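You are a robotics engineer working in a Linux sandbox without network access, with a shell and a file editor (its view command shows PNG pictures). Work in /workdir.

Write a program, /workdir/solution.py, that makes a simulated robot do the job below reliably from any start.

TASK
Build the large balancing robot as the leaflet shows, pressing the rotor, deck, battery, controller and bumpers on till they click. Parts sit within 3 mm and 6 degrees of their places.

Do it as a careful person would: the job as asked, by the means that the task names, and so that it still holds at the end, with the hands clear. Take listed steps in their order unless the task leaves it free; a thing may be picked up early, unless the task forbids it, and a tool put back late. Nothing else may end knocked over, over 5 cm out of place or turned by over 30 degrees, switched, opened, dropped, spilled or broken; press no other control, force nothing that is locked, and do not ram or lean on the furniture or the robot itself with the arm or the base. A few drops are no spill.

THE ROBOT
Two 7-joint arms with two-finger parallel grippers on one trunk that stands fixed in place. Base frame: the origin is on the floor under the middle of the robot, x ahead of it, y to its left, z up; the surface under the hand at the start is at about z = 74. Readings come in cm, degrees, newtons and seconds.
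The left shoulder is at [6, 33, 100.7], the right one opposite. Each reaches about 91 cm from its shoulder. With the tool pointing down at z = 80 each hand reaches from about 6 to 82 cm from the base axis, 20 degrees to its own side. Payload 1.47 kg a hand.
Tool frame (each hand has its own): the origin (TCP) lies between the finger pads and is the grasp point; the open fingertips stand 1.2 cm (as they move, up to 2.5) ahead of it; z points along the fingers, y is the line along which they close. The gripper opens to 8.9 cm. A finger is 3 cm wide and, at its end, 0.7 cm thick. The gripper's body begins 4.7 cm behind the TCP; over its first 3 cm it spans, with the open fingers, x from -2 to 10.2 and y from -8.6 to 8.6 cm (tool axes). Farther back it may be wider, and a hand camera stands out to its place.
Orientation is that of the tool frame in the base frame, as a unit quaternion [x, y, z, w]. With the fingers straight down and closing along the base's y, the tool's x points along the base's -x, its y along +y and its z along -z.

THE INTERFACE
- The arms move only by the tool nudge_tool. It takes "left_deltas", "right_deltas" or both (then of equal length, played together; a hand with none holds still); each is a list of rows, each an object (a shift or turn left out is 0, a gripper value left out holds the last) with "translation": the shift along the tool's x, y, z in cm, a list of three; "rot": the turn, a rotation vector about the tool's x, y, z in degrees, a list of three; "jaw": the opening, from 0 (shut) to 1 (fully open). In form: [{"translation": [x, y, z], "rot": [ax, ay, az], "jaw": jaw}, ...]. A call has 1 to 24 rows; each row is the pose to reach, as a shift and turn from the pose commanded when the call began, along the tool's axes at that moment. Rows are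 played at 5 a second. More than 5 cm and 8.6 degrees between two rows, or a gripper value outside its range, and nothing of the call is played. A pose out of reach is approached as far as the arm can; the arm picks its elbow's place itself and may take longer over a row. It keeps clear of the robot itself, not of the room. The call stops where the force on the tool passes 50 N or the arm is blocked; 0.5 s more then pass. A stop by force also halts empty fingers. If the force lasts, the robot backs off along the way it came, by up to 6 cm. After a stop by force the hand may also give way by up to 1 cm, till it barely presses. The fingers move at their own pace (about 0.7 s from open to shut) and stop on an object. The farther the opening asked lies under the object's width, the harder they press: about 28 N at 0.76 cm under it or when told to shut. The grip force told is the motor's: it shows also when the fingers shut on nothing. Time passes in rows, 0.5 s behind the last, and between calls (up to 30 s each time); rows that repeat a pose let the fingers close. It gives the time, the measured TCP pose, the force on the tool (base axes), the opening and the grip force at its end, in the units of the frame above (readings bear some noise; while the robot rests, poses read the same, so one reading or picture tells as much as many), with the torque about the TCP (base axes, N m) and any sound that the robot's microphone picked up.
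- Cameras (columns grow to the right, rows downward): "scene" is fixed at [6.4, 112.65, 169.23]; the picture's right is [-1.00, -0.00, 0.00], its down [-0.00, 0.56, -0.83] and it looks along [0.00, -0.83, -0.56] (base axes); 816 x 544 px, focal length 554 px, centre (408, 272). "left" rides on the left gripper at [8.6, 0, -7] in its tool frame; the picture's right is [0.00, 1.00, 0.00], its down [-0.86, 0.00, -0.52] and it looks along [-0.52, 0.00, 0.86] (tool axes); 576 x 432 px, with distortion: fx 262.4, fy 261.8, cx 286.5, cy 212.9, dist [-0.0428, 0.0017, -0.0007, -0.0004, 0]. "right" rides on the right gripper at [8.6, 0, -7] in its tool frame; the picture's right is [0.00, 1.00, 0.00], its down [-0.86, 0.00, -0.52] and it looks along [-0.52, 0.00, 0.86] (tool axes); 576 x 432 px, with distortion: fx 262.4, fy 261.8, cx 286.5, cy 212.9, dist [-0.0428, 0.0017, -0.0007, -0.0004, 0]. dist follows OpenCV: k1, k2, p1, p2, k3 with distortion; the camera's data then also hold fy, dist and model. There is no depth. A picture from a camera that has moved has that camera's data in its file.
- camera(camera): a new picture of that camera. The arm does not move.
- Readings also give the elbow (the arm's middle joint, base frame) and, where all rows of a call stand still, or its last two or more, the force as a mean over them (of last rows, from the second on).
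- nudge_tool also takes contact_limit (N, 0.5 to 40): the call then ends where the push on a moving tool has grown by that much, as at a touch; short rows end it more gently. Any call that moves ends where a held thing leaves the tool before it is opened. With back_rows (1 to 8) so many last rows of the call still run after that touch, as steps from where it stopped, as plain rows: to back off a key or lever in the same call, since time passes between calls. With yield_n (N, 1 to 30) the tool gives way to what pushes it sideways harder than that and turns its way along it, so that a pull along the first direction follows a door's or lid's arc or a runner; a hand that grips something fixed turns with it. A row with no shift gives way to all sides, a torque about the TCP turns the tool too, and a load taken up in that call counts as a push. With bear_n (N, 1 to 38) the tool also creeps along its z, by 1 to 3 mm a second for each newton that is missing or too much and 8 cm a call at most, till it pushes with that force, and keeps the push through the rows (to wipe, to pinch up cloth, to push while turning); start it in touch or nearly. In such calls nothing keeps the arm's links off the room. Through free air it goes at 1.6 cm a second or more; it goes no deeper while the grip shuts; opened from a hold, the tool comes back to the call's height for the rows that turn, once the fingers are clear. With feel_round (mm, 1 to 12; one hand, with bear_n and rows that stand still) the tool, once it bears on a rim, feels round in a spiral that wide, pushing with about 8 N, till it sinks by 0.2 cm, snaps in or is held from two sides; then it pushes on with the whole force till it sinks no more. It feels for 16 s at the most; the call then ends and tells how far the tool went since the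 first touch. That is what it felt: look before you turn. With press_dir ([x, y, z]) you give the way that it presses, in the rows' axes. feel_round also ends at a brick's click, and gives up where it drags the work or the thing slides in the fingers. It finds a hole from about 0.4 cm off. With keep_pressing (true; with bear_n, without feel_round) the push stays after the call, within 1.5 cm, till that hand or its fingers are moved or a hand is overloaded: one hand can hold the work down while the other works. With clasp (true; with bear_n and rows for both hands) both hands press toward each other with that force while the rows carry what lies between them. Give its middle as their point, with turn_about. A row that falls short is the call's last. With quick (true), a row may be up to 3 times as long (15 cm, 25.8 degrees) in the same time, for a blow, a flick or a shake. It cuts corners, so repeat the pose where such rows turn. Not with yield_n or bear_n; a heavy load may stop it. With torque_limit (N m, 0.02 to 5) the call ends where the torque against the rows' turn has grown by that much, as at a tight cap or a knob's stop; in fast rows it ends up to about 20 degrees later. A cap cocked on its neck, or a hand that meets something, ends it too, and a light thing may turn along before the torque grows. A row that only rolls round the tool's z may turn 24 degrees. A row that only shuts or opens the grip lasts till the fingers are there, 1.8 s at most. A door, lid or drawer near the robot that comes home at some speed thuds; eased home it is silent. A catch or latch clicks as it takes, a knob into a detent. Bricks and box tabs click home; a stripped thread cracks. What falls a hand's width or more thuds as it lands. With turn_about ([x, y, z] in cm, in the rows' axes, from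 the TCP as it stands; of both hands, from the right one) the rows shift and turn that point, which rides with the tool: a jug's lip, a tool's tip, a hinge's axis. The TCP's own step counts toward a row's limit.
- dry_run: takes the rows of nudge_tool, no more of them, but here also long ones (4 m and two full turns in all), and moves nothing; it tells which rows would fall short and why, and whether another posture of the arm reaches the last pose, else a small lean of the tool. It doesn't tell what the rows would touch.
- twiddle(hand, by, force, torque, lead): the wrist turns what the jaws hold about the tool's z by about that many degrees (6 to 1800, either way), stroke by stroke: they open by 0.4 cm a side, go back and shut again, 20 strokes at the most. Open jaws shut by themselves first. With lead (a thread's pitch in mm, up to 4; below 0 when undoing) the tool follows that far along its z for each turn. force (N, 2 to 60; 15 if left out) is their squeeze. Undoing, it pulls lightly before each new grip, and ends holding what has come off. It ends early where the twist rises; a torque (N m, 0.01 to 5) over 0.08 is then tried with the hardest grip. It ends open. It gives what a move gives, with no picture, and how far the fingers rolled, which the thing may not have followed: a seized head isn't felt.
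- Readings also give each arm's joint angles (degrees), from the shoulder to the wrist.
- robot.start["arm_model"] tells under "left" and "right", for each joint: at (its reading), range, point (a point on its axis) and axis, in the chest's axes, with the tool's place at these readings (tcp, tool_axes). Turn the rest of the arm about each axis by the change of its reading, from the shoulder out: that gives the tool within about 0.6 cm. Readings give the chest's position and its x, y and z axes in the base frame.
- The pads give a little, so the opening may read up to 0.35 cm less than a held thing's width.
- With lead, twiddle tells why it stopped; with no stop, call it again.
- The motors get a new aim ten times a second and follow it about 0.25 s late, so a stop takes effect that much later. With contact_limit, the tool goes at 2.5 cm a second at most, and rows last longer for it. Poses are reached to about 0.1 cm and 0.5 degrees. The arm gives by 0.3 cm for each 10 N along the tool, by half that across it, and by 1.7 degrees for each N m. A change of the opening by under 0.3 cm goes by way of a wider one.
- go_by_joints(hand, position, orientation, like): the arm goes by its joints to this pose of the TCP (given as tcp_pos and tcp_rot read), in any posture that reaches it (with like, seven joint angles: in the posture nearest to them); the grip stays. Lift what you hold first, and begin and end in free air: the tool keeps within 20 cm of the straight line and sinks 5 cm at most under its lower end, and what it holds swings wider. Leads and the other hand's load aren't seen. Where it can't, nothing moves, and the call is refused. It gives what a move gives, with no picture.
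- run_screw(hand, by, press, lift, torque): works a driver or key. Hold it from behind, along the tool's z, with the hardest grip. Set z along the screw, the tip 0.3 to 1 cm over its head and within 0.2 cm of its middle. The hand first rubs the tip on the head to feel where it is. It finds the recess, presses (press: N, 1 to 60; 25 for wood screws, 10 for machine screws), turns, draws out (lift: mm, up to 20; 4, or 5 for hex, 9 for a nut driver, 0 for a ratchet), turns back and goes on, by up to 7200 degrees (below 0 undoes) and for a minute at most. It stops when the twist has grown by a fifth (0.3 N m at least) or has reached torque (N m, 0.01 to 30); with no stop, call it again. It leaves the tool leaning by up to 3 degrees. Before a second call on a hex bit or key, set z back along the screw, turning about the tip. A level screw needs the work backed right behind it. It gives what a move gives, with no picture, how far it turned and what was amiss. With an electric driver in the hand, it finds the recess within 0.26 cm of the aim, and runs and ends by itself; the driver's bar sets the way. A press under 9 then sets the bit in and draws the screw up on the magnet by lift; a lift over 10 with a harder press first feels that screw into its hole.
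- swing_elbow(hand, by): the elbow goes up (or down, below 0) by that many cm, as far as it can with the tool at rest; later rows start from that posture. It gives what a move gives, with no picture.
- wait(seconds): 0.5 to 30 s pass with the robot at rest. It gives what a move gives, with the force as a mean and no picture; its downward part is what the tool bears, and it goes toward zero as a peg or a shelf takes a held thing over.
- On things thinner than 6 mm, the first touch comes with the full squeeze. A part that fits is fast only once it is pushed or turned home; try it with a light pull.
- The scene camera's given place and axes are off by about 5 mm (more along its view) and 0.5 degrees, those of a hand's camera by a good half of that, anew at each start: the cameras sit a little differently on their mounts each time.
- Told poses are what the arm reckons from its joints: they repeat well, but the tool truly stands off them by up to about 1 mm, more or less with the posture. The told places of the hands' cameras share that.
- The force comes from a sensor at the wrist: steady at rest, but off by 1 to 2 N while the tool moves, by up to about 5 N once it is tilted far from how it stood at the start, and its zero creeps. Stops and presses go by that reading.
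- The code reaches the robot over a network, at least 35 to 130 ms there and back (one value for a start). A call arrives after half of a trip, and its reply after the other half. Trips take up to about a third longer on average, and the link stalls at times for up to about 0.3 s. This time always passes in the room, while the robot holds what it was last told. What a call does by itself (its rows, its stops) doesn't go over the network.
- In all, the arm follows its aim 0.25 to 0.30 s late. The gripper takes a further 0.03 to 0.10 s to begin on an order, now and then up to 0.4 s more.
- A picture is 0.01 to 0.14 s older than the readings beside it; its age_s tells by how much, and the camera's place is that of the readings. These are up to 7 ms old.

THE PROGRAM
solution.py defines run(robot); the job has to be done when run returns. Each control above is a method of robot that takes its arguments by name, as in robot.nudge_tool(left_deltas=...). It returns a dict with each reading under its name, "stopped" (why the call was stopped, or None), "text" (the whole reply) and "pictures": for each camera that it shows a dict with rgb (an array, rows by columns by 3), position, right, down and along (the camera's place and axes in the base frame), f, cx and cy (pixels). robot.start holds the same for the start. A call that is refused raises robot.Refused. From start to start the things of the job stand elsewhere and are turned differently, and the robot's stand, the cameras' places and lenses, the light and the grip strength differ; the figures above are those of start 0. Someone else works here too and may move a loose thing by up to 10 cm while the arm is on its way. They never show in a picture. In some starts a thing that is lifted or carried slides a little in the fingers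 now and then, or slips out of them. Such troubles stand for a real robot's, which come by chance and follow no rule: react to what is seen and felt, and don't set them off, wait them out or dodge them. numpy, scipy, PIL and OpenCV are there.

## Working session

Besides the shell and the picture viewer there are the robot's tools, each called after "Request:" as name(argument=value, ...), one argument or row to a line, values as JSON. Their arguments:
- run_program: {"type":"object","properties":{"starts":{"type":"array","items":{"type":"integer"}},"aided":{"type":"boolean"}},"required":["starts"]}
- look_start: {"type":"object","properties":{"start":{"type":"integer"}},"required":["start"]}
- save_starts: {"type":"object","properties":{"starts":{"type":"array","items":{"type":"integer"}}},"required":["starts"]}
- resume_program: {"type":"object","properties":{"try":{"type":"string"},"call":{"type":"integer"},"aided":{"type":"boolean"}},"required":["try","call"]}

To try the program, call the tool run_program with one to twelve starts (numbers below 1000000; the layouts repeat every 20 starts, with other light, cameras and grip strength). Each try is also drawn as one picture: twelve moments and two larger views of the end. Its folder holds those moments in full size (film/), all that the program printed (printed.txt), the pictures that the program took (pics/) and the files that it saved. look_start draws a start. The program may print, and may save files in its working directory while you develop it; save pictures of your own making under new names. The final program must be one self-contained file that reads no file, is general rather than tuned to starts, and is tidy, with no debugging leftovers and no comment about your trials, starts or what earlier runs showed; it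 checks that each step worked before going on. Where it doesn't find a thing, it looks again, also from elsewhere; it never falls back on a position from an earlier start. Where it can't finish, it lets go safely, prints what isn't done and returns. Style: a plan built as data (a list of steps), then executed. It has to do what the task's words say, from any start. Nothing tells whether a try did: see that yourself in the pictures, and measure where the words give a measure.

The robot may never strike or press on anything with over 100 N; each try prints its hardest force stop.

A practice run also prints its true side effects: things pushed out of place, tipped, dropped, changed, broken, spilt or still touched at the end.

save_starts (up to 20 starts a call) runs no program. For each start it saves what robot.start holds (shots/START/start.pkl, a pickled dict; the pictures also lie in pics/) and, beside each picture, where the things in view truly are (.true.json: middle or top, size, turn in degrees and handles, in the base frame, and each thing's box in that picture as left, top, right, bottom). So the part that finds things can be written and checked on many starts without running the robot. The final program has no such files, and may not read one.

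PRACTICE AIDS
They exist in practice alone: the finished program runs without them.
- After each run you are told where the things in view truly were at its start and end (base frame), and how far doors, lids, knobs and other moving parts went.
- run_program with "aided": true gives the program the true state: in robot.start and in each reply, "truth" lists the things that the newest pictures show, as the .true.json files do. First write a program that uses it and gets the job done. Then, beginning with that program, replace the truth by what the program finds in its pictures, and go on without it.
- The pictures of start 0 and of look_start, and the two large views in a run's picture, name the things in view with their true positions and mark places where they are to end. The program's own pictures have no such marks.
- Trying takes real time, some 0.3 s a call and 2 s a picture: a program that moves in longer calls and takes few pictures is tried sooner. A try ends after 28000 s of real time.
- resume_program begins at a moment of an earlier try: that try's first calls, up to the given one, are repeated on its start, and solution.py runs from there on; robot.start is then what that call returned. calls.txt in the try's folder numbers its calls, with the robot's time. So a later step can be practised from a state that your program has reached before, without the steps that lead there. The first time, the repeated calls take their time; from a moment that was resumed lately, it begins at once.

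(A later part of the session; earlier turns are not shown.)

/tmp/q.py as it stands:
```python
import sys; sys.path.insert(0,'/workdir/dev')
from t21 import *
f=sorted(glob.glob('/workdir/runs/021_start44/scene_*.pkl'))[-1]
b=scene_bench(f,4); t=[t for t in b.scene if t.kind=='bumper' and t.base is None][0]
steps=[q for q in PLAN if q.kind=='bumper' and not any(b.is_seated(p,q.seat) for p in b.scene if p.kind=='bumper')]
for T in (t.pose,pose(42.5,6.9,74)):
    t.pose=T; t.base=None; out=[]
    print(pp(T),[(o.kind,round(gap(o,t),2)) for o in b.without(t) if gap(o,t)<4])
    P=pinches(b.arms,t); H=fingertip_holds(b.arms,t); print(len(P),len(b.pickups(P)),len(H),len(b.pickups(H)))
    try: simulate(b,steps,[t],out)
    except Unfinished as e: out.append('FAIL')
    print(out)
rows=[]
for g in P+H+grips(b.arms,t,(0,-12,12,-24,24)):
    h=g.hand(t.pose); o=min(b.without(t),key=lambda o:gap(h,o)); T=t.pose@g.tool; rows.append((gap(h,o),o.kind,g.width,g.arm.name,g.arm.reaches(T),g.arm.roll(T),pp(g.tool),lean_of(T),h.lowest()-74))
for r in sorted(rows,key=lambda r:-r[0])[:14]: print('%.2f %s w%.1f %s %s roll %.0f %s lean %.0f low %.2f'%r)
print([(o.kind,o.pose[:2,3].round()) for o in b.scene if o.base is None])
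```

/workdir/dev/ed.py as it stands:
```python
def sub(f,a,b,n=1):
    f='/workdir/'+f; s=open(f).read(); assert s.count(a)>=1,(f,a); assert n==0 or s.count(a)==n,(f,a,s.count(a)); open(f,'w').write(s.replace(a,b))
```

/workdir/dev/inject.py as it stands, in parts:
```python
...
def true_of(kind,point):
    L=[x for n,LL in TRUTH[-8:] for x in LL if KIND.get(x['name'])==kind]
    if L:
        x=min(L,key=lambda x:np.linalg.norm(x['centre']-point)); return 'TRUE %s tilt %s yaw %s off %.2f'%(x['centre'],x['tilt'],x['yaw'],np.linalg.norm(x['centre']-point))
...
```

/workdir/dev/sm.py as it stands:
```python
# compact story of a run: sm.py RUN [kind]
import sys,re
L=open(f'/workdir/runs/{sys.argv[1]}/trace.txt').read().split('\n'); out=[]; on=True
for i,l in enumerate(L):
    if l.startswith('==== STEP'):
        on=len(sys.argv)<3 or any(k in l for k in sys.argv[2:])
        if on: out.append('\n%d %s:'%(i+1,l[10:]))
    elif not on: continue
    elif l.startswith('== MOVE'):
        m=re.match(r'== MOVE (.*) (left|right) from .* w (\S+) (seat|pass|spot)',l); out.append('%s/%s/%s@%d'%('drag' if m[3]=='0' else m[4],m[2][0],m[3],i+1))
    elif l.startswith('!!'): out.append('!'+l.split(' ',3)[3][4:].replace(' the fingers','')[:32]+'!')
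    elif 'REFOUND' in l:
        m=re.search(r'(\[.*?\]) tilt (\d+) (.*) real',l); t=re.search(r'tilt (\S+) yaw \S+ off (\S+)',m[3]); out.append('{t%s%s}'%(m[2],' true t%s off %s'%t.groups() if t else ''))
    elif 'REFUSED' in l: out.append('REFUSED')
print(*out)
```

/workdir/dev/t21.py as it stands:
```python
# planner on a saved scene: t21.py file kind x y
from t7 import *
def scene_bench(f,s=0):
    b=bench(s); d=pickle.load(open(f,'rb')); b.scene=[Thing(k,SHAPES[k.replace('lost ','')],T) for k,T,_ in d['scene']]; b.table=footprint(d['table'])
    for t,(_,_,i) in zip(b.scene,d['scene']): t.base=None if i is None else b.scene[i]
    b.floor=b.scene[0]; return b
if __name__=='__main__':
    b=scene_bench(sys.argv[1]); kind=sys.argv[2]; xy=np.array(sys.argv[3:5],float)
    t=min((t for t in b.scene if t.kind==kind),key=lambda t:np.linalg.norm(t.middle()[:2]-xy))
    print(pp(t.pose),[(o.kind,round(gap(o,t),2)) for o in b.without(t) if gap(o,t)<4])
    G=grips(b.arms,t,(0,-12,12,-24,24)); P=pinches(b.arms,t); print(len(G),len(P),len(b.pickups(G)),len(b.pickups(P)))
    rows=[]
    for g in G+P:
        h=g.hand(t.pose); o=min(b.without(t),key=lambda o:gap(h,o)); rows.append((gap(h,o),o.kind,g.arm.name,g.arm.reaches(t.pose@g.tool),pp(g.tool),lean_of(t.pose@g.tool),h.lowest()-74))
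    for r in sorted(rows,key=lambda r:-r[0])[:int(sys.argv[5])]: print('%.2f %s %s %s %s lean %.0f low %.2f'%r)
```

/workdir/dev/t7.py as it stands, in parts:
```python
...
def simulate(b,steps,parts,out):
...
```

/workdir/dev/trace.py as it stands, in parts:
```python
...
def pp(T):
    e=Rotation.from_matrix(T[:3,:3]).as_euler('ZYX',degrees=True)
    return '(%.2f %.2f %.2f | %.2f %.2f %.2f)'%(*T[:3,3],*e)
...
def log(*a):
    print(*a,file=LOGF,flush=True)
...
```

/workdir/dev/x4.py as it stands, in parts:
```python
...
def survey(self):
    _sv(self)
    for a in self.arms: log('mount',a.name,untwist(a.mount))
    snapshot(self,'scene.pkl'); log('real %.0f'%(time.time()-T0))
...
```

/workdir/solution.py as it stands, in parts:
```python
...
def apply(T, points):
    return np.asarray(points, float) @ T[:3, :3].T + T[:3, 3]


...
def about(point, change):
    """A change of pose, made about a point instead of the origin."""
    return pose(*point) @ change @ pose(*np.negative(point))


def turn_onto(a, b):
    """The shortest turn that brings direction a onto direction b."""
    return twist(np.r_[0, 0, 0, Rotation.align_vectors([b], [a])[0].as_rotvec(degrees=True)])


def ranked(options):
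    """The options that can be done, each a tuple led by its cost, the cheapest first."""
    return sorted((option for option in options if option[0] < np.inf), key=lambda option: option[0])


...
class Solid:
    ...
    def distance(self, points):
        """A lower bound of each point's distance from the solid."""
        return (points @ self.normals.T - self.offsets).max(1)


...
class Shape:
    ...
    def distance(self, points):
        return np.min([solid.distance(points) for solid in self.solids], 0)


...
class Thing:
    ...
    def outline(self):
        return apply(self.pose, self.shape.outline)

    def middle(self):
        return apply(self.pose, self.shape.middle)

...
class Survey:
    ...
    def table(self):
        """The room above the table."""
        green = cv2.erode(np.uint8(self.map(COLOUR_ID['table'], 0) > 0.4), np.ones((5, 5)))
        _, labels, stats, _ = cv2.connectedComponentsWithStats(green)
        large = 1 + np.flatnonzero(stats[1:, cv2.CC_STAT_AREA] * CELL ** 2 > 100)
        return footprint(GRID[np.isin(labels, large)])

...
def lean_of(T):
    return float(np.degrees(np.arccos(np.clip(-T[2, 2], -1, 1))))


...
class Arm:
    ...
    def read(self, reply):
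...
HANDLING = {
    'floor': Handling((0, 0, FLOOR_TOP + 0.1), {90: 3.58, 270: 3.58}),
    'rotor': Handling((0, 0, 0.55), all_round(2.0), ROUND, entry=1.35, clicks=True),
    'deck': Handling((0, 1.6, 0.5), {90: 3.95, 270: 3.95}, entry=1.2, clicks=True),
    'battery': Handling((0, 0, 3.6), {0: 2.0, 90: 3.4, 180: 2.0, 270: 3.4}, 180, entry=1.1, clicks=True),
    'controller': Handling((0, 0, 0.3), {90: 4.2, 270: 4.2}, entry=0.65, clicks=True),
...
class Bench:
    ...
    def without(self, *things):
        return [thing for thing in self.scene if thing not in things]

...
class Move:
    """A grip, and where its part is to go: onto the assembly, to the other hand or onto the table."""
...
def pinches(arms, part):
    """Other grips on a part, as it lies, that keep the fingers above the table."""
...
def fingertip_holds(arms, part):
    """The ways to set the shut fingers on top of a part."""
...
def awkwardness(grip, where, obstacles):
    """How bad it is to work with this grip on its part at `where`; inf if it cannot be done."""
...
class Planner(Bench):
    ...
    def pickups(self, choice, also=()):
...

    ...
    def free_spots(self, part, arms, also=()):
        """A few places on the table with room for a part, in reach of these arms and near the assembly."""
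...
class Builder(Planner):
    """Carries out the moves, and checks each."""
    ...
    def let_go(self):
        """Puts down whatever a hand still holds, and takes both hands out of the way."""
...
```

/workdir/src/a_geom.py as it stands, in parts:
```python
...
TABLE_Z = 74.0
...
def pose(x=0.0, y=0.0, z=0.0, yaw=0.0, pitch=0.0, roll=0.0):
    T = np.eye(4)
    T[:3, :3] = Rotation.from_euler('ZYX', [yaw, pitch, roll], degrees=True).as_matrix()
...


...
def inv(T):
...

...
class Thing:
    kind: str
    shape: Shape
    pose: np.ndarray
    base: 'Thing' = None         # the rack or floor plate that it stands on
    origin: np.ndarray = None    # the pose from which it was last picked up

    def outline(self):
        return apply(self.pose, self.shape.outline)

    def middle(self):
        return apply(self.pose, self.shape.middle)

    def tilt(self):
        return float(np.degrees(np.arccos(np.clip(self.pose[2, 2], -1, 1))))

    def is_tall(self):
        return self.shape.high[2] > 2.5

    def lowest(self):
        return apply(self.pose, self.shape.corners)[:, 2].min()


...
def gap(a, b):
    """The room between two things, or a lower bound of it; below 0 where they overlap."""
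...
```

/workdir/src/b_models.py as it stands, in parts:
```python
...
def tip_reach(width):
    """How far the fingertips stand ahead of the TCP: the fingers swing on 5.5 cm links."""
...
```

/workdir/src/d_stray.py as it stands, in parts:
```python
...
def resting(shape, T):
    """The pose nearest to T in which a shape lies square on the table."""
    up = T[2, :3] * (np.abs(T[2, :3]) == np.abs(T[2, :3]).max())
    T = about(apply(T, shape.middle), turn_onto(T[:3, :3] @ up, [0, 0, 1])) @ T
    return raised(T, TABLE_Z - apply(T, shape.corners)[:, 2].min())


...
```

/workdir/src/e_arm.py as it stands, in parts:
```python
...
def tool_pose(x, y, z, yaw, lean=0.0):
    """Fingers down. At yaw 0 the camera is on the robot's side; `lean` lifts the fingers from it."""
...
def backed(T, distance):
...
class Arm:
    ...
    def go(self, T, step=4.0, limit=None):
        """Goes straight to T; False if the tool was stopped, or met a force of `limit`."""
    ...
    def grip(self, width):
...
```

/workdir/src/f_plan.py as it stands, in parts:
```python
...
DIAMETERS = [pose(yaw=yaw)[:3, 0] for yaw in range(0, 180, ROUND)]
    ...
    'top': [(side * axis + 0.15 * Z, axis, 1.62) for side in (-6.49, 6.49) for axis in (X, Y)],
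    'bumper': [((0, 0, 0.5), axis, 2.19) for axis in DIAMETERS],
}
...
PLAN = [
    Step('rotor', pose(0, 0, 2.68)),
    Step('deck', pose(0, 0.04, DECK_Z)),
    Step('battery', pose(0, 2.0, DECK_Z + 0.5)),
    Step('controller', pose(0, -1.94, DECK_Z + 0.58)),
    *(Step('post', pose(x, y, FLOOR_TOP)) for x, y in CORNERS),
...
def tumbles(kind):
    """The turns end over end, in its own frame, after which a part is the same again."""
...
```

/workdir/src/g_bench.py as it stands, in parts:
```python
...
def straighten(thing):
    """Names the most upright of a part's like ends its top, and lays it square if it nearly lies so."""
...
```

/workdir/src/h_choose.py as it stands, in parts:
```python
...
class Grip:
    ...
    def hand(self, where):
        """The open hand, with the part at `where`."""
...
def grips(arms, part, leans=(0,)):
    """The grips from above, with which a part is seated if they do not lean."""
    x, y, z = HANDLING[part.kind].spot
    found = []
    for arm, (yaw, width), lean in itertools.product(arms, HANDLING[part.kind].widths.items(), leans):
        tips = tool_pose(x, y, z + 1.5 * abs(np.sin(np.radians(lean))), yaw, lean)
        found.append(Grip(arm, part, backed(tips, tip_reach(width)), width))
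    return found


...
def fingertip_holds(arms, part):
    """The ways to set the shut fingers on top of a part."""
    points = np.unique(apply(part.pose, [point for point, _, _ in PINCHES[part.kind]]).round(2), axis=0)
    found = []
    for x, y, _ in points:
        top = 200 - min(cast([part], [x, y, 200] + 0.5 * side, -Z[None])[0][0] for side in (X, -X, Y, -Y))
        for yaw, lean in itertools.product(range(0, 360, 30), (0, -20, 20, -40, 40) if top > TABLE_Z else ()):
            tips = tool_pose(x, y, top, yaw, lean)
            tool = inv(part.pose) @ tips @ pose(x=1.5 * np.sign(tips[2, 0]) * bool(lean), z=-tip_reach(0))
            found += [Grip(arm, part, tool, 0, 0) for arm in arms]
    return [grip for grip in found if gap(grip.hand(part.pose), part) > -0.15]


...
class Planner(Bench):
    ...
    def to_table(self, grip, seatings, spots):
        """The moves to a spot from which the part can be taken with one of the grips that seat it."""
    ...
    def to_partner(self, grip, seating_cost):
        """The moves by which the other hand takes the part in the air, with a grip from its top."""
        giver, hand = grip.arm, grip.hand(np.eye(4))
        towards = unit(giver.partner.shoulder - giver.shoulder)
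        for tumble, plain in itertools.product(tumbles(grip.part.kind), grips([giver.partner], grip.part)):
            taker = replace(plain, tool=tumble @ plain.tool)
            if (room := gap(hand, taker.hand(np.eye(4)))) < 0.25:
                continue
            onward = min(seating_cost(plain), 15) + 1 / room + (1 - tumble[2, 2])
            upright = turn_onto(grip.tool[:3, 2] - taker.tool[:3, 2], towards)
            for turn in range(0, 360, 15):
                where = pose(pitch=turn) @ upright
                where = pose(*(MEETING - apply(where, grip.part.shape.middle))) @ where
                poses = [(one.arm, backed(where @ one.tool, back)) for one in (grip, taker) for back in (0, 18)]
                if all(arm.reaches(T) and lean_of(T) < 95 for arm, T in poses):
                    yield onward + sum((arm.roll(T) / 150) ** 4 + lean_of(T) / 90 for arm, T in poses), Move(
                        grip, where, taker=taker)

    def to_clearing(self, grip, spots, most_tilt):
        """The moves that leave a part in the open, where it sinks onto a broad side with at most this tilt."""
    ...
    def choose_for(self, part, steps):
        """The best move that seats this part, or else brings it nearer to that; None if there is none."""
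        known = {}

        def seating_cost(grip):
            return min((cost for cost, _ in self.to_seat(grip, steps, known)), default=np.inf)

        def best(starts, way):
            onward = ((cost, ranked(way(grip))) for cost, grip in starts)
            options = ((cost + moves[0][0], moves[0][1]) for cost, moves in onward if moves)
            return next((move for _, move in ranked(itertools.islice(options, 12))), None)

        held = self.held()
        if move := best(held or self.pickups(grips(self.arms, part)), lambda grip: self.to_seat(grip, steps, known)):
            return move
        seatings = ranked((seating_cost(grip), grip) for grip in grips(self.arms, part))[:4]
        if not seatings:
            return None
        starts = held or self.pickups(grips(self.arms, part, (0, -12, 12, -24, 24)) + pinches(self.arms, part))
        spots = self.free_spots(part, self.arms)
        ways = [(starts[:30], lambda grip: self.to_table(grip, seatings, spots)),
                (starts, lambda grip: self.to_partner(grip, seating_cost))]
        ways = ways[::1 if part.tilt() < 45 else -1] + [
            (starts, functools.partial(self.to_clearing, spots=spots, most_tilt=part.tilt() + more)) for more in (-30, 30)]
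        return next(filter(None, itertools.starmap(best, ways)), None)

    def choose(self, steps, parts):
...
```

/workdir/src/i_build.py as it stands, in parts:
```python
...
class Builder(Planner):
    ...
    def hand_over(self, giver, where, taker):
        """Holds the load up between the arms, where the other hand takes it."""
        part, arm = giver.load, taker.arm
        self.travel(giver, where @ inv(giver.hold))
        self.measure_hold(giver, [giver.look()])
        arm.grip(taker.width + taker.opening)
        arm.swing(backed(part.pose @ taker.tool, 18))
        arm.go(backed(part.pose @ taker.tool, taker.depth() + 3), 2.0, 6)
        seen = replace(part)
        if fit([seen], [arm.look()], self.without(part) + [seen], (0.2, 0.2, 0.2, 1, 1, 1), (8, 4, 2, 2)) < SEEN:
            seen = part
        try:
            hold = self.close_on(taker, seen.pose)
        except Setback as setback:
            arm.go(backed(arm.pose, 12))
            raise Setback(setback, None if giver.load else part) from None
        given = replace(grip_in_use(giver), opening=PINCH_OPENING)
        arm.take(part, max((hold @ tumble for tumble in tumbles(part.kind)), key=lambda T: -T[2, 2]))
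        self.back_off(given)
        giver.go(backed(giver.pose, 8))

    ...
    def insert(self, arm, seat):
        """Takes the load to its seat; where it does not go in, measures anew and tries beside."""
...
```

```bash
cd /workdir && python - <<'EOF'
import sys; sys.path.insert(0,'dev')
from ed import sub
H='src/h_choose.py'; B='src/i_build.py'
sub('src/f_plan.py',"""    'bumper': [((0, 0, 0.5), axis, 2.19) for axis in DIAMETERS],""","""    'bumper': [((0, 0, z), axis, 2.19) for z in (-0.1, 0.5) for axis in DIAMETERS],""")
sub(H,'''        for tumble, plain in itertools.product(tumbles(grip.part.kind), grips([giver.partner], grip.part)):
            taker = replace(plain, tool=tumble @ plain.tool)
            if (room := gap(hand, taker.hand(np.eye(4)))) < 0.25:
                continue
            onward = min(seating_cost(plain), 15) + 1 / room + (1 - tumble[2, 2])
''','''        for tumble, plain, short in itertools.product(tumbles(grip.part.kind), grips([giver.partner], grip.part), (0, 0.42)):
            taker = replace(plain, tool=tumble @ backed(plain.tool, short))
            if (room := min(gap(hand, one.hand(np.eye(4))) for one in (taker, replace(taker, opening=0)))) < 0.25:
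                continue
            onward = min(seating_cost(plain), 15) + 1 / room + (1 - tumble[2, 2]) + 8 * short
''')
sub(H,'''        ways = [(starts[:30], lambda grip: self.to_table(grip, seatings, spots)),
                (starts, lambda grip: self.to_partner(grip, seating_cost))]
        ways = ways[::1 if part.tilt() < 45 else -1] + [
            (starts, functools.partial(self.to_clearing, spots=spots, most_tilt=part.tilt() + more)) for more in (-30, 30)]
''','''        ways = [(starts[:30], lambda grip: self.to_table(grip, seatings, spots)),
                (starts, lambda grip: self.to_clearing(grip, spots, part.tilt() - 30)),
                (starts, lambda grip: self.to_clearing(grip, spots, part.tilt() + 30))]
        ways.insert(3 if part.fumbles > 1 else int(part.tilt() < 45),
                    (starts, lambda grip: self.to_partner(grip, seating_cost)))
''')
sub('src/a_geom.py','''    origin: np.ndarray = None    # the pose from which it was last picked up
''','''    origin: np.ndarray = None    # the pose from which it was last picked up
    fumbles: int = 0             # how often the other hand failed to take it
''')
sub(B,'''            arm.go(backed(arm.pose, 12))
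''','''            part.fumbles += 1
            arm.go(backed(arm.pose, 12))
''')
sub(H,'''        for yaw, lean in itertools.product(range(0, 360, 30), (0, -20, 20, -40, 40) if top > TABLE_Z else ()):
            tips = tool_pose(x, y, top, yaw, lean)
            tool = inv(part.pose) @ tips @ pose(x=1.5 * np.sign(tips[2, 0]) * bool(lean), z=-tip_reach(0))
            found += [Grip(arm, part, tool, 0, 0) for arm in arms]
''','''        for yaw, lean in itertools.product(range(0, 360, 30), leans if top > TABLE_Z else ()):
            tips = tool_pose(x, y, top, yaw) @ lean
            lowest_edge = np.sign(tips[2, :2].round(3)) * [1.5, 0.6]
            found += [Grip(arm, part, inv(part.pose) @ tips @ pose(*lowest_edge, -tip_reach(0)), 0, 0) for arm in arms]
''')
sub(H,'''    found = []
    for x, y, _ in points:
''','''    leans = [pose(pitch=angle) for angle in (0, -20, 20, -40, 40)] + [pose(roll=angle) for angle in (-48, 48)]
    found = []
    for x, y, _ in points:
''')
EOF
cd dev; python /tmp/q.py | head -6 | cut -c1-200; cat > /tmp/q2.py <<'EOF'
import sys; sys.path.insert(0,'/workdir/dev')
from t21 import *
b=scene_bench('/workdir/runs/021_start49/scene.pkl',9); t=[t for t in b.scene if t.kind=='bumper'][0]; steps=[q for q in PLAN if q.kind=='bumper']
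for fumbles in (0,2):
  for R_ in (pose(roll=180),pose(roll=90),pose(yaw=70,roll=90),pose(yaw=200,roll=90)):
    t.pose=resting(t.shape,pose(44,-38,74)@R_); straighten(t); t.base=None; t.fumbles=fumbles; out=[]; t0=time.time()
    try: simulate(b,steps,[t],out)
    except Unfinished as e: out.append('FAIL')
    print(out,'%.0fs'%(time.time()-t0))
EOF
python /tmp/q2.py
```

```text
(43.08 7.06 74.78 | -63.61 -0.00 77.02) [('floor', np.float64(0.22)), ('plain face', np.float64(1.51)), ('plain face', np.float64(0.67)), ('post', np.float64(0.29))]
128 0 336 6
['DRAG[48 9]', 'LAY[15 15]', 'bu:l6']
(42.50 6.90 74.00 | 0.00 0.00 0.00) [('floor', np.float64(0.39)), ('plain face', np.float64(1.6)), ('plain face', np.float64(0.99)), ('post', np.float64(0.53))]
96 0 336 10
['DRAG[48 9]', 'bu:l6']
['PASS[bum r lean0 w2.2 meet 90/90 room 0.39]', 'bu:l1'] 4s
['DRAG[48 9]', 'LAY[30 15]', 'bu:r1'] 9s
['DRAG[48 9]', 'LAY[30 15]', 'bu:r1'] 5s
['DRAG[48 9]', 'LAY[15 45]', 'RELAY[bum r lean15/30 [ 30. -10.]->[30.1 -9.3  1.1]]', 'bu:r1'] 15s
['LAY[0 180]', 'LAY[0 135]', 'LAY[0 90]', 'LAY[15 45]', 'RELAY[bum r lean0/45 [ 30. -10.]->[30.1 -9.3  0.8]]', 'bu:r1'] 17s
['DRAG[48 9]', 'LAY[30 15]', 'bu:r1'] 4s
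['DRAG[48 9]', 'LAY[30 15]', 'bu:r1'] 3s
['DRAG[48 9]', 'LAY[15 45]', 'RELAY[bum r lean15/30 [ 30. -10.]->[30.1 -9.3  1.1]]', 'bu:r1'] 8s
```

```bash
cd /workdir && python - <<'EOF'
import sys; sys.path.insert(0,'dev')
from ed import sub
sub('src/d_stray.py','''    up = T[2, :3] * (np.abs(T[2, :3]) == np.abs(T[2, :3]).max())
    T = about(apply(T, shape.middle), turn_onto(T[:3, :3] @ up, [0, 0, 1])) @ T
''','''    up = max([*T.T[:3, :3], *-T.T[:3, :3]], key=lambda axis: axis[2])
    T = about(apply(T, shape.middle), turn_onto(up, [0, 0, 1])) @ T
''')
EOF
cd dev; sed -i 's/pose(44,-38,74)/pose(40,-28,74)/' /tmp/q2.py; python /tmp/q2.py
cat > x7.py <<'EOF'

def lay(b,part,target):
    """turn a part so that it lies with about this tilt"""
    spots=b.free_spots(part,b.arms); opts=[]
    for cost,g in b.pickups(grips(b.arms,part,(-24,24))+pinches(b.arms,part)):
        for c,m in b.to_clearing(g,spots,999):
            t=replace(part,pose=m.goal).tilt()
            if c<np.inf and abs(t-target)<16: opts.append((cost+c-t/5+abs(t-target)/3,m))
        if len(opts)>60: break
    todo=[ranked(opts)[0][1]]
    b.persist(lambda: todo.pop() if todo else None)
def test_drag(b,part,lean,along=None):
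    others=b.without(part); H=[(c,g) for c,g in b.pickups(fingertip_holds(b.arms,part)) if abs(lean_of(part.pose@g.tool)-lean)<2]
    H.sort(key=lambda h:h[0]+np.linalg.norm((part.pose@h[1].tool@pose(z=2.4))[:2,3]-part.middle()[:2])/3)
    for yaw in range(0,360,45) if along is None else (along,along+180):
        sh=5*pose(yaw=yaw)[:3,0]
        if all(min(gap(replace(part,pose=pose(*sh*k)@part.pose),o) for o in others)>1.5 for k in (0.5,1)) and b.table.distance(part.outline()+sh).max()<-4:
            for c,g in H[:10]:
                if awkwardness(g,pose(*sh)@part.pose,others)<np.inf:
                    m0=part.middle(); todo=[Move(g,pose(*sh)@part.pose)]; b.persist(lambda: todo.pop() if todo else None)
                    print('drag',part.kind,lean,'asked',sh[:2],'got',(part.middle()-m0)[:2],'tilt %.0f'%part.tilt()); return
    print('no drag',part.kind,lean)
def _run(robot):
    import traceback
    rnd=np.random.default_rng(int(abs(robot.start['pictures']['scene']['rgb'][::50,::50].sum())))
    b=Builder(robot); steps=list(PLAN); b.survey(); b.persist(b.make_room)
    def attempt(f,*a):
        try: f(*a)
        except Exception as e: print('FAILED',f.__name__,repr(e)); log(traceback.format_exc()); b.let_go()
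    def build(kind): log('==== STEP',kind); steps.remove(b.build([q for q in steps if q.kind==kind]))
    one=lambda k:[t for t in b.scene if t.kind==k and t.base is not b.floor]
    attempt(test_drag,b,one('deck')[0],rnd.choice([0,20,40]))
    attempt(test_drag,b,one('bumper')[0],48)
    for k in range(4): attempt(build,'post')
    attempt(build,'top')
    for k,(target,fumbles) in enumerate(((180,0),(90,0),(180,2),(180,0))):
        part=min(one('bumper'),key=lambda t:abs(b.arms[0].distance(t.pose[:2,3])-42)); log('==== STEP bumper turn',target)
        attempt(lay,b,part,90)
        if target==180: attempt(lay,b,part,180)
        print('laid',target,'seen %.0f'%part.tilt(),true_of('bumper',part.middle())); part.fumbles=fumbles
        attempt(build,'bumper'); print('seated',part.base is b.floor)
        if part.base is not b.floor: part.kind='lost bumper'; HANDLING[part.kind]=HANDLING['bumper']
    b.let_go()
import warnings; warnings.simplefilter('ignore')
EOF
cd ..; (cat src/[a-z]_*.py dev/trace.py dev/x4.py dev/inject.py dev/x7.py) > solution.py; python -c "import ast;ast.parse(open('solution.py').read())"
cat > /tmp/q3.py <<'EOF'
import sys; sys.path.insert(0,'/workdir/dev')
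from t21 import *
exec(open('/workdir/dev/x7.py').read())
b=scene_bench('/workdir/runs/021_start49/scene.pkl',9); t=[t for t in b.scene if t.kind=='bumper'][0]
def persist(f):
    m=f(); p=m.grip.part; print(pp(m.goal),pp(m.grip.tool)); p.pose=resting(p.shape,m.goal); straighten(p)
b.persist=persist
test_drag(b,t,48); test_drag(b,[t for t in b.scene if t.kind=='deck'][0],20); lay(b,t,90); lay(b,t,180); print(t.tilt())
EOF
cd dev; python /tmp/q3.py
```

```text
['PASS[bum r lean0 w2.2 meet 90/90 room 0.39]', 'bu:l1'] 6s
['LAY[15 15]', 'bu:r1'] 2s
['LAY[0 30]', 'bu:r1'] 3s
['RELAY[bum r lean60/30 [ 40. -28.]->[30.1 -9.3  1. ]]', 'bu:r1'] 3s
['LAY[15 105]', 'LAY[15 15]', 'bu:r1'] 9s
['LAY[15 15]', 'bu:r1'] 1s
['LAY[0 30]', 'bu:r1'] 1s
['RELAY[bum r lean60/30 [ 40. -28.]->[30.1 -9.3  1. ]]', 'bu:r1'] 1s
(61.85 -9.37 74.00 | -105.68 0.00 0.00) (1.35 -0.35 3.48 | 75.68 0.00 -132.00)
drag bumper 48 asked [0. 5.] got [0. 5.] tilt 0
(63.01 -48.20 74.00 | 152.77 0.00 -0.00) (0.02 -1.39 4.04 | -92.77 20.00 180.00)
drag deck 20 asked [3.536 3.536] got [3.536 3.536] tilt 0
(28.00 -5.12 75.50 | 90.00 -75.00 -0.00) (0.32 0.00 2.80 | -0.00 15.00 180.00)Traceback (most recent call last):
  File "/tmp/q3.py", line 8, in <module>
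    test_drag(b,t,48); test_drag(b,[t for t in b.scene if t.kind=='deck'][0],20); lay(b,t,90); lay(b,t,180); print(t.tilt())
                                                                                               ~~~^^^^^^^^^
  File "<string>", line 10, in lay
IndexError: list index out of range
```

```bash
cd /workdir/dev && sed -i 's/abs(t-target)<16/abs(t-target)<(16 if target==90 else 31)/' x7.py && python /tmp/q3.py | tail -3; cd ..; (cat src/[a-z]_*.py dev/trace.py dev/x4.py dev/inject.py dev/x7.py) > solution.py
```

```text
(28.00 -5.12 75.50 | 90.00 -75.00 -0.00) (0.32 0.00 2.80 | -0.00 15.00 180.00)
(28.00 -5.45 75.74 | -0.00 0.00 150.00) (0.00 1.40 -0.10 | -90.00 90.00 0.00)
179.99999852122068
```

Request:
run_program(
  starts=[45,46,56],
  aided=true,
)

```text
start 45: the program crashed; ended at 1088 s after 468 calls; force stops 0; side effects: none; picture: runs/022_start45/film.png
truly, at the start (base frame, cm): cube floor plate middle [46.5, 6.4, 81.5], turned -78.0 degrees; slotted post middle [32.1, 22.3, 81.4], turned -94.0 degrees; slotted post middle [36.7, 22.0, 81.4], turned -94.0 degrees; slotted post middle [41.3, 21.7, 81.4], turned -94.0 degrees; slotted post middle [45.9, 21.4, 81.4], turned -94.0 degrees; plain face middle [40.3, 33.6, 81.2], turned -68.0 degrees; plain face middle [45.5, 35.7, 81.2], turned -68.0 degrees; blue drive face middle [50.0, 37.5, 81.2], turned -68.0 degrees; blue drive face middle [55.2, 39.5, 81.2], turned -68.0 degrees; cube top plate middle [46.4, -20.6, 74.9], turned 169.0 degrees; brass rotor middle [32.1, -8.4, 74.7], turned -83.0 degrees; orange deck middle [33.5, -43.0, 74.8], turned 110.0 degrees; black battery middle [32.2, 9.5, 77.2], turned 54.0 degrees; green controller middle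 [58.9, -25.3, 75.0], turned -21.0 degrees; round bumper middle [27.4, -25.0, 74.7], turned -128.0 degrees; round bumper middle [67.0, -39.0, 74.7], turned 175.0 degrees
truly, at the end (base frame, cm): cube floor plate middle [46.6, 6.4, 81.5], turned -78.0 degrees; slotted post middle [54.4, 1.4, 81.6], turned -168.0 degrees; slotted post middle [51.5, 14.1, 81.6], turned -167.0 degrees; slotted post middle [38.9, 11.3, 81.6], turned -168.0 degrees; slotted post middle [41.6, -1.4, 81.6], turned -168.0 degrees; plain face middle [40.3, 33.6, 81.2], turned -68.0 degrees; plain face middle [45.5, 35.7, 81.2], turned -68.0 degrees; blue drive face middle [50.0, 37.5, 81.2], turned -68.0 degrees; blue drive face middle [55.2, 39.5, 81.2], turned -68.0 degrees; cube top plate middle [46.6, 6.4, 88.6], turned -167.0 degrees; brass rotor middle [32.1, -8.4, 74.7], turned -83.0 degrees; orange deck middle [38.5, -43.1, 74.8], turned 108.0 degrees; black battery middle [32.2, 9.5, 77.2], turned 54.0 degrees; green controller middle [58.9, -25.3, 75.0], turned -21.0 degrees; round bumper middle [38.9, 11.3, 88.9], turned 168.0 degrees; round bumper middle [41.7, -1.4, 88.9], turned -138.0 degrees
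drag deck 40 asked [5. 0.] got [ 4.87 -0.07] tilt 0
drag bumper 48 asked [5. 0.] got [4.07 0.52] tilt 0
Setback: the bumper may not stand upright.
Setback: the bumper may not stand upright.
laid 180 seen 180 TRUE [27.4, -25.0, 74.7] tilt 0 yaw -128.0 off 27.89
seated False
Setback: the bumper may not stand upright.
laid 90 seen 105 TRUE [41.7, -1.4, 88.9] tilt 0 yaw -138.0 off 16.96
Setback: the bumper may not stand upright.
seated True
Setback: the bumper may not stand upright.
FAILED lay IndexError('list index out of range')
laid 180 seen 90 TRUE [44.1, -11.3, 75.1] tilt 85 yaw -4.0 off 0.07
Setback: the bumper may not stand upright.
seated True
Traceback (most recent call last):
  File "solution.py", line 2030, in run
    try: _run(Spy(robot))
         ~~~~^^^^^^^^^^^^
  File "solution.py", line 2111, in _run
    part=min(one('bumper'),key=lambda t:abs(b.arms[0].distance(t.pose[:2,3])-42)); log('==== STEP bumper turn',target)
ValueError: min() iterable argument is empty

start 46: the program crashed; ended at 1192 s after 514 calls; force stops 0; side effects: none; picture: runs/022_start46/film.png
truly, at the start (base frame, cm): cube floor plate middle [46.5, 13.9, 81.5], turned 93.0 degrees; slotted post middle [28.2, 26.7, 81.4], turned -82.0 degrees; slotted post middle [32.7, 27.3, 81.4], turned -82.0 degrees; slotted post middle [37.3, 27.9, 81.4], turned -82.0 degrees; slotted post middle [41.8, 28.6, 81.4], turned -82.0 degrees; plain face middle [30.8, 41.8, 81.2], turned -97.0 degrees; plain face middle [36.3, 41.1, 81.2], turned -97.0 degrees; blue drive face middle [41.1, 40.5, 81.2], turned -97.0 degrees; blue drive face middle [46.7, 39.8, 81.2], turned -97.0 degrees; cube top plate middle [47.0, -16.0, 74.9], turned 71.0 degrees; brass rotor middle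 [30.0, -11.5, 74.7], turned 143.0 degrees; orange deck middle [39.4, -35.5, 74.8], turned -75.0 degrees; black battery middle [34.3, 14.2, 77.2], turned 8.0 degrees; green controller middle [62.1, -20.7, 75.0], turned -89.0 degrees; round bumper middle [60.5, -26.8, 74.7], turned 4.0 degrees; round bumper middle [32.3, 5.7, 74.7], turned 29.0 degrees
truly, at the end (base frame, cm): cube floor plate middle [46.5, 13.9, 81.5], turned 93.0 degrees; slotted post middle [52.6, 20.7, 81.6], turned -87.0 degrees; slotted post middle [39.7, 20.1, 81.6], turned -177.0 degrees; slotted post middle [53.3, 7.7, 81.6], turned -177.0 degrees; slotted post middle [40.3, 7.1, 81.6], turned -177.0 degrees; plain face middle [30.8, 41.8, 81.2], turned -97.0 degrees; plain face middle [36.3, 41.1, 81.2], turned -97.0 degrees; blue drive face middle [41.1, 40.5, 81.2], turned -97.0 degrees; blue drive face middle [46.7, 39.8, 81.2], turned -97.0 degrees; cube top plate middle [46.5, 13.9, 88.6], turned -177.0 degrees; brass rotor middle [30.0, -11.5, 74.7], turned 143.0 degrees; orange deck middle [44.0, -35.6, 74.8], turned -75.0 degrees; black battery middle [34.3, 14.2, 77.2], turned 8.0 degrees; green controller middle [62.1, -20.7, 75.0], turned -89.0 degrees; round bumper middle [39.3, -6.4, 74.7], turned -73.0 degrees; round bumper middle [53.3, 7.7, 88.9], turned 107.0 degrees
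drag deck 20 asked [5. 0.] got [ 4.57 -0.13] tilt 0
drag bumper 48 asked [5. 0.] got [3.84 0.51] tilt 0
Setback: the top left the fingers.
Setback: the right arm did not get where it was sent.
FAILED lay IndexError('list index out of range')
laid 180 seen 0 TRUE [32.3, 5.7, 94.2] tilt 0 yaw 29.0 off 11.53
Setback: the bumper is not where it was.
seated False
Setback: the bumper may not stand upright.
laid 90 seen 180 TRUE [39.3, -6.4, 74.7] tilt 180 yaw -73.0 off 11.74
seated True
Setback: the bumper may not stand upright.
Setback: the bumper may not stand upright.
laid 180 seen 180 TRUE [39.3, -6.4, 74.7] tilt 180 yaw -73.0 off 8.91
Setback: the right arm did not get where it was sent.
Setback: the right arm did not get where it was sent.
Setback: the right arm did not get where it was sent.
Setback: the right arm did not get where it was sent.
Setback: the bumper may not stand upright.
Setback: the bumper may not stand upright.
seated True
Traceback (most recent call last):
  File "solution.py", line 2030, in run
    try: _run(Spy(robot))
         ~~~~^^^^^^^^^^^^
  File "solution.py", line 2111, in _run
    part=min(one('bumper'),key=lambda t:abs(b.arms[0].distance(t.pose[:2,3])-42)); log('==== STEP bumper turn',target)
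ValueError: min() iterable argument is empty

start 56: the program crashed; ended at 1015 s after 413 calls; force stops 0; side effects: none; picture: runs/022_start56/film.png
truly, at the start (base frame, cm): cube floor plate middle [36.5, 9.7, 81.5], turned 1.0 degrees; slotted post middle [43.3, 24.7, 81.4], turned -80.0 degrees; slotted post middle [47.9, 25.5, 81.4], turned -80.0 degrees; slotted post middle [52.4, 26.3, 81.4], turned -80.0 degrees; slotted post middle [56.9, 27.1, 81.4], turned -80.0 degrees; plain face middle [28.2, 38.5, 81.2], turned -89.0 degrees; plain face middle [33.8, 38.6, 81.2], turned -89.0 degrees; blue drive face middle [38.6, 38.6, 81.2], turned -89.0 degrees; blue drive face middle [44.2, 38.7, 81.2], turned -89.0 degrees; cube top plate middle [45.8, -18.8, 74.9], turned -180.0 degrees; brass rotor middle [52.9, 13.4, 74.7], turned 68.0 degrees; orange deck middle [31.6, -11.1, 74.8], turned 95.0 degrees; black battery middle [27.7, -32.9, 77.2], turned -58.0 degrees; green controller middle [32.3, -25.5, 75.0], turned 82.0 degrees; round bumper middle [41.7, -31.5, 74.7], turned 10.0 degrees; round bumper middle [36.9, -34.3, 74.7], turned 3.0 degrees
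truly, at the end (base frame, cm): cube floor plate middle [36.5, 9.7, 81.5], turned 1.0 degrees; slotted post middle [30.2, 3.1, 81.6], turned 1.0 degrees; slotted post middle [43.1, 3.4, 81.6], turned -89.0 degrees; slotted post middle [29.9, 16.1, 81.6], turned -89.0 degrees; slotted post middle [42.9, 16.3, 81.6], turned -89.0 degrees; plain face middle [28.2, 38.5, 81.2], turned -89.0 degrees; plain face middle [33.8, 38.6, 81.2], turned -89.0 degrees; blue drive face middle [38.6, 38.6, 81.2], turned -89.0 degrees; blue drive face middle [44.2, 38.7, 81.2], turned -89.0 degrees; cube top plate middle [36.5, 9.7, 88.6], turned -89.0 degrees; brass rotor middle [52.9, 13.4, 74.7], turned 68.0 degrees; orange deck middle [31.6, -11.1, 74.8], turned 95.0 degrees; black battery middle [27.7, -32.9, 77.2], turned -58.0 degrees; green controller middle [32.3, -25.5, 75.0], turned 82.0 degrees; round bumper middle [40.6, -5.8, 75.1], turned -122.0 degrees; round bumper middle [29.9, 16.1, 88.9], turned -52.0 degrees
no drag deck 0
drag bumper 48 asked [5. 0.] got [3.5  0.28] tilt 0
Setback: the post does not seem to sit in its seat.
Setback: the top is not where it was.
Setback: the bumper may not stand upright.
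Setback: the left arm did not get where it was sent.
laid 180 seen 89 TRUE [52.2, 4.3, 94.7] tilt 86 yaw 11.0 off 0.05
Setback: the bumper may not stand upright.
seated False
Setback: the bumper may not stand upright.
laid 90 seen 90 TRUE [51.8, -0.1, 75.1] tilt 85 yaw 168.0 off 0.05
Setback: the right arm did not get where it was sent.
Setback: the right arm did not get where it was sent.
Setback: the right arm did not get where it was sent.
Setback: the right arm did not get where it was sent.
Setback: the bumper may not stand upright.
seated True
FAILED lay IndexError('list index out of range')
FAILED lay IndexError('list index out of range')
laid 180 seen 0 TRUE [40.6, -5.8, 75.1] tilt 85 yaw -122.0 off 30.45
seated True
Traceback (most recent call last):
  File "solution.py", line 2030, in run
    try: _run(Spy(robot))
         ~~~~^^^^^^^^^^^^
  File "solution.py", line 2111, in _run
    part=min(one('bumper'),key=lambda t:abs(b.arms[0].distance(t.pose[:2,3])-42)); log('==== STEP bumper turn',target)
ValueError: min() iterable argument is empty
```

```bash
cd /workdir; for s in 45 46 56; do echo "--- $s"; python dev/sm.py 022_start$s | grep -v ': seat/./[0-9.]*@[0-9]* *$' | cut -c1-700; done; grep -h -n REFUSED runs/022_start*/trace.txt | sed -E 's/([0-9]\.[0-9]{2})[0-9]+/\1/g' | cut -c1-420
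```

```text
--- 45
drag/r/0@52 {t0 true t0 off 0.09} drag/r/0@94 {t0 true t0 off 0.03} 
306 bumper turn 180: spot/r/2.19@307 !bumper may not stand upright! {t180 true t0 off 25.55} spot/r/2.19@359 !bumper may not stand upright! {t180 true t0 off 27.89} 
435 bumper turn 90: spot/r/2.19@436 !bumper may not stand upright! {t105 true t0 off 16.96} 
486 bumper: spot/r/2.19@487 !bumper may not stand upright! {t0 true t0 off 17.77} seat/l/2.19@537 
562 bumper turn 180: spot/r/2.19@563 !bumper may not stand upright! {t90 true t85 off 0.07} 
623 bumper: spot/r/2.19@624 !bumper may not stand upright! {t0 true t0 off 0.02} seat/l/2.19@673
--- 46
drag/r/0@52 {t0 true t0 off 0.05} drag/r/0@93 {t0 true t0 off 0.09} 
260 top: seat/r/2.5@261 !top left! {t0 true t0 off 0.21} seat/l/2.5@311 
340 bumper turn 180: spot/r/2.19@341 REFUSED !right arm did not get where it w! 
368 bumper: seat/l/2.19@369 !bumper is not where it was! {t180 true t180 off 0.08} seat/r/2.19@407 
431 bumper turn 90: spot/r/2.19@432 !bumper may not stand upright! {t180 true t180 off 11.74} 
481 bumper: pass/r/2.19@482 seat/l/2.12@509 
526 bumper turn 180: spot/r/2.19@527 !bumper may not stand upright! {t109 true t180 off 10.68} spot/r/2.19@577 !bumper may not stand upright! {t180 true t180 off 8.91} 
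626 bumper: spot/r/2.19@627 REFUSED !right arm did not get where it w! spot/r/2.12@641 REFUSED !right arm did not get where it w! spot/r/2.12@644 REFUSED !right arm did not get where it w! spot/r/2.12@647 REFUSED !right arm did not get where it w! spot/r/2.12@650 !bumper may not stand upright! {t90 true t180 off 11.90} spot/r/2.19@688 !bumper may not stand upright! {t0 true t180 off 12.04} seat/l/2.19@737
--- 56
drag/l/0@52 {t0 true t0 off 40.47} 
125 post: seat/l/1.6@126 !post does not seem to sit in its! {t0 true t0 off 0.03} 
252 top: seat/r/2.5@253 !top is not where it was! {t0 true t0 off 0.16} seat/r/2.5@294 
323 bumper turn 180: spot/r/2.19@324 !bumper may not stand upright! {t90 true t85 off 0.04} spot/l/2.19@375 REFUSED !left arm did not get where it wa! 
389 bumper: spot/l/2.13@390 !bumper may not stand upright! {t90 true t85 off 0.05} seat/l/2.19@432 
457 bumper turn 90: spot/r/2.19@458 !bumper may not stand upright! {t90 true t85 off 0.05} 
511 bumper: spot/r/2.19@512 REFUSED !right arm did not get where it w! spot/r/2.13@526 REFUSED !right arm did not get where it w! spot/r/2.13@529 REFUSED !right arm did not get where it w! spot/r/2.13@532 REFUSED !right arm did not get where it w! spot/r/2.13@535 !bumper may not stand upright! {t0 true t0 off 0.11} seat/l/2.19@573 
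597 bumper turn 180: 
354:  #240 REFUSED go_by_joints {'hand': 'right', 'position': [45.14, -4.16, 96.55], 'orientation': [0.61, 0.61, 0.35, -0.35], 'like': [10. it found no way there; nothing moved
639:  #432 REFUSED go_by_joints {'hand': 'right', 'position': [50.74, -3.24, 96.11], 'orientation': [0.61, 0.61, 0.35, -0.35], 'like': [1 it found no way there; nothing moved
642:  #433 REFUSED go_by_joints {'hand': 'right', 'position': [47.71, -2.76, 96.11], 'orientation': [0.33, 0.80, 0.19, -0.46], 'like': [ it found no way there; nothing moved
645:  #434 REFUSED go_by_joints {'hand': 'right', 'position': [49.58, -2.76, 96.11], 'orientation': [0.80, 0.33, 0.46, -0.19], 'like': [ it found no way there; nothing moved
648:  #435 REFUSED go_by_joints {'hand': 'right', 'position': [51.91, -2.76, 96.11], 'orientation': [0.33, 0.80, 0.19, -0.46], 'like':  it found no way there; nothing moved
387:  #256 REFUSED go_by_joints {'hand': 'left', 'position': [52.14, 5.76, 96.31], 'orientation': [-0.61, 0.61, -0.35, -0.35], 'like': [7.1 it found no way there; nothing moved
524:  #349 REFUSED go_by_joints {'hand': 'right', 'position': [51.79, -1.89, 96.74], 'orientation': [0.61, 0.61, 0.35, -0.35], 'like':  it found no way there; nothing moved
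527:  #350 REFUSED go_by_joints {'hand': 'right', 'position': [52.14, 2.30, 96.74], 'orientation': [0.61, 0.61, 0.35, -0.35], 'like': [16 it found no way there; nothing moved
530:  #351 REFUSED go_by_joints {'hand': 'right', 'position': [50.35, -1.29, 96.74], 'orientation': [0.80, 0.33, 0.46, -0.19], 'like': [2 it found no way there; nothing moved
533:  #352 REFUSED go_by_joints {'hand': 'right', 'position': [53.24, -1.29, 96.74], 'orientation': [0.33, 0.80, 0.19, -0.46], 'like': [1 it found no way there; nothing moved
```

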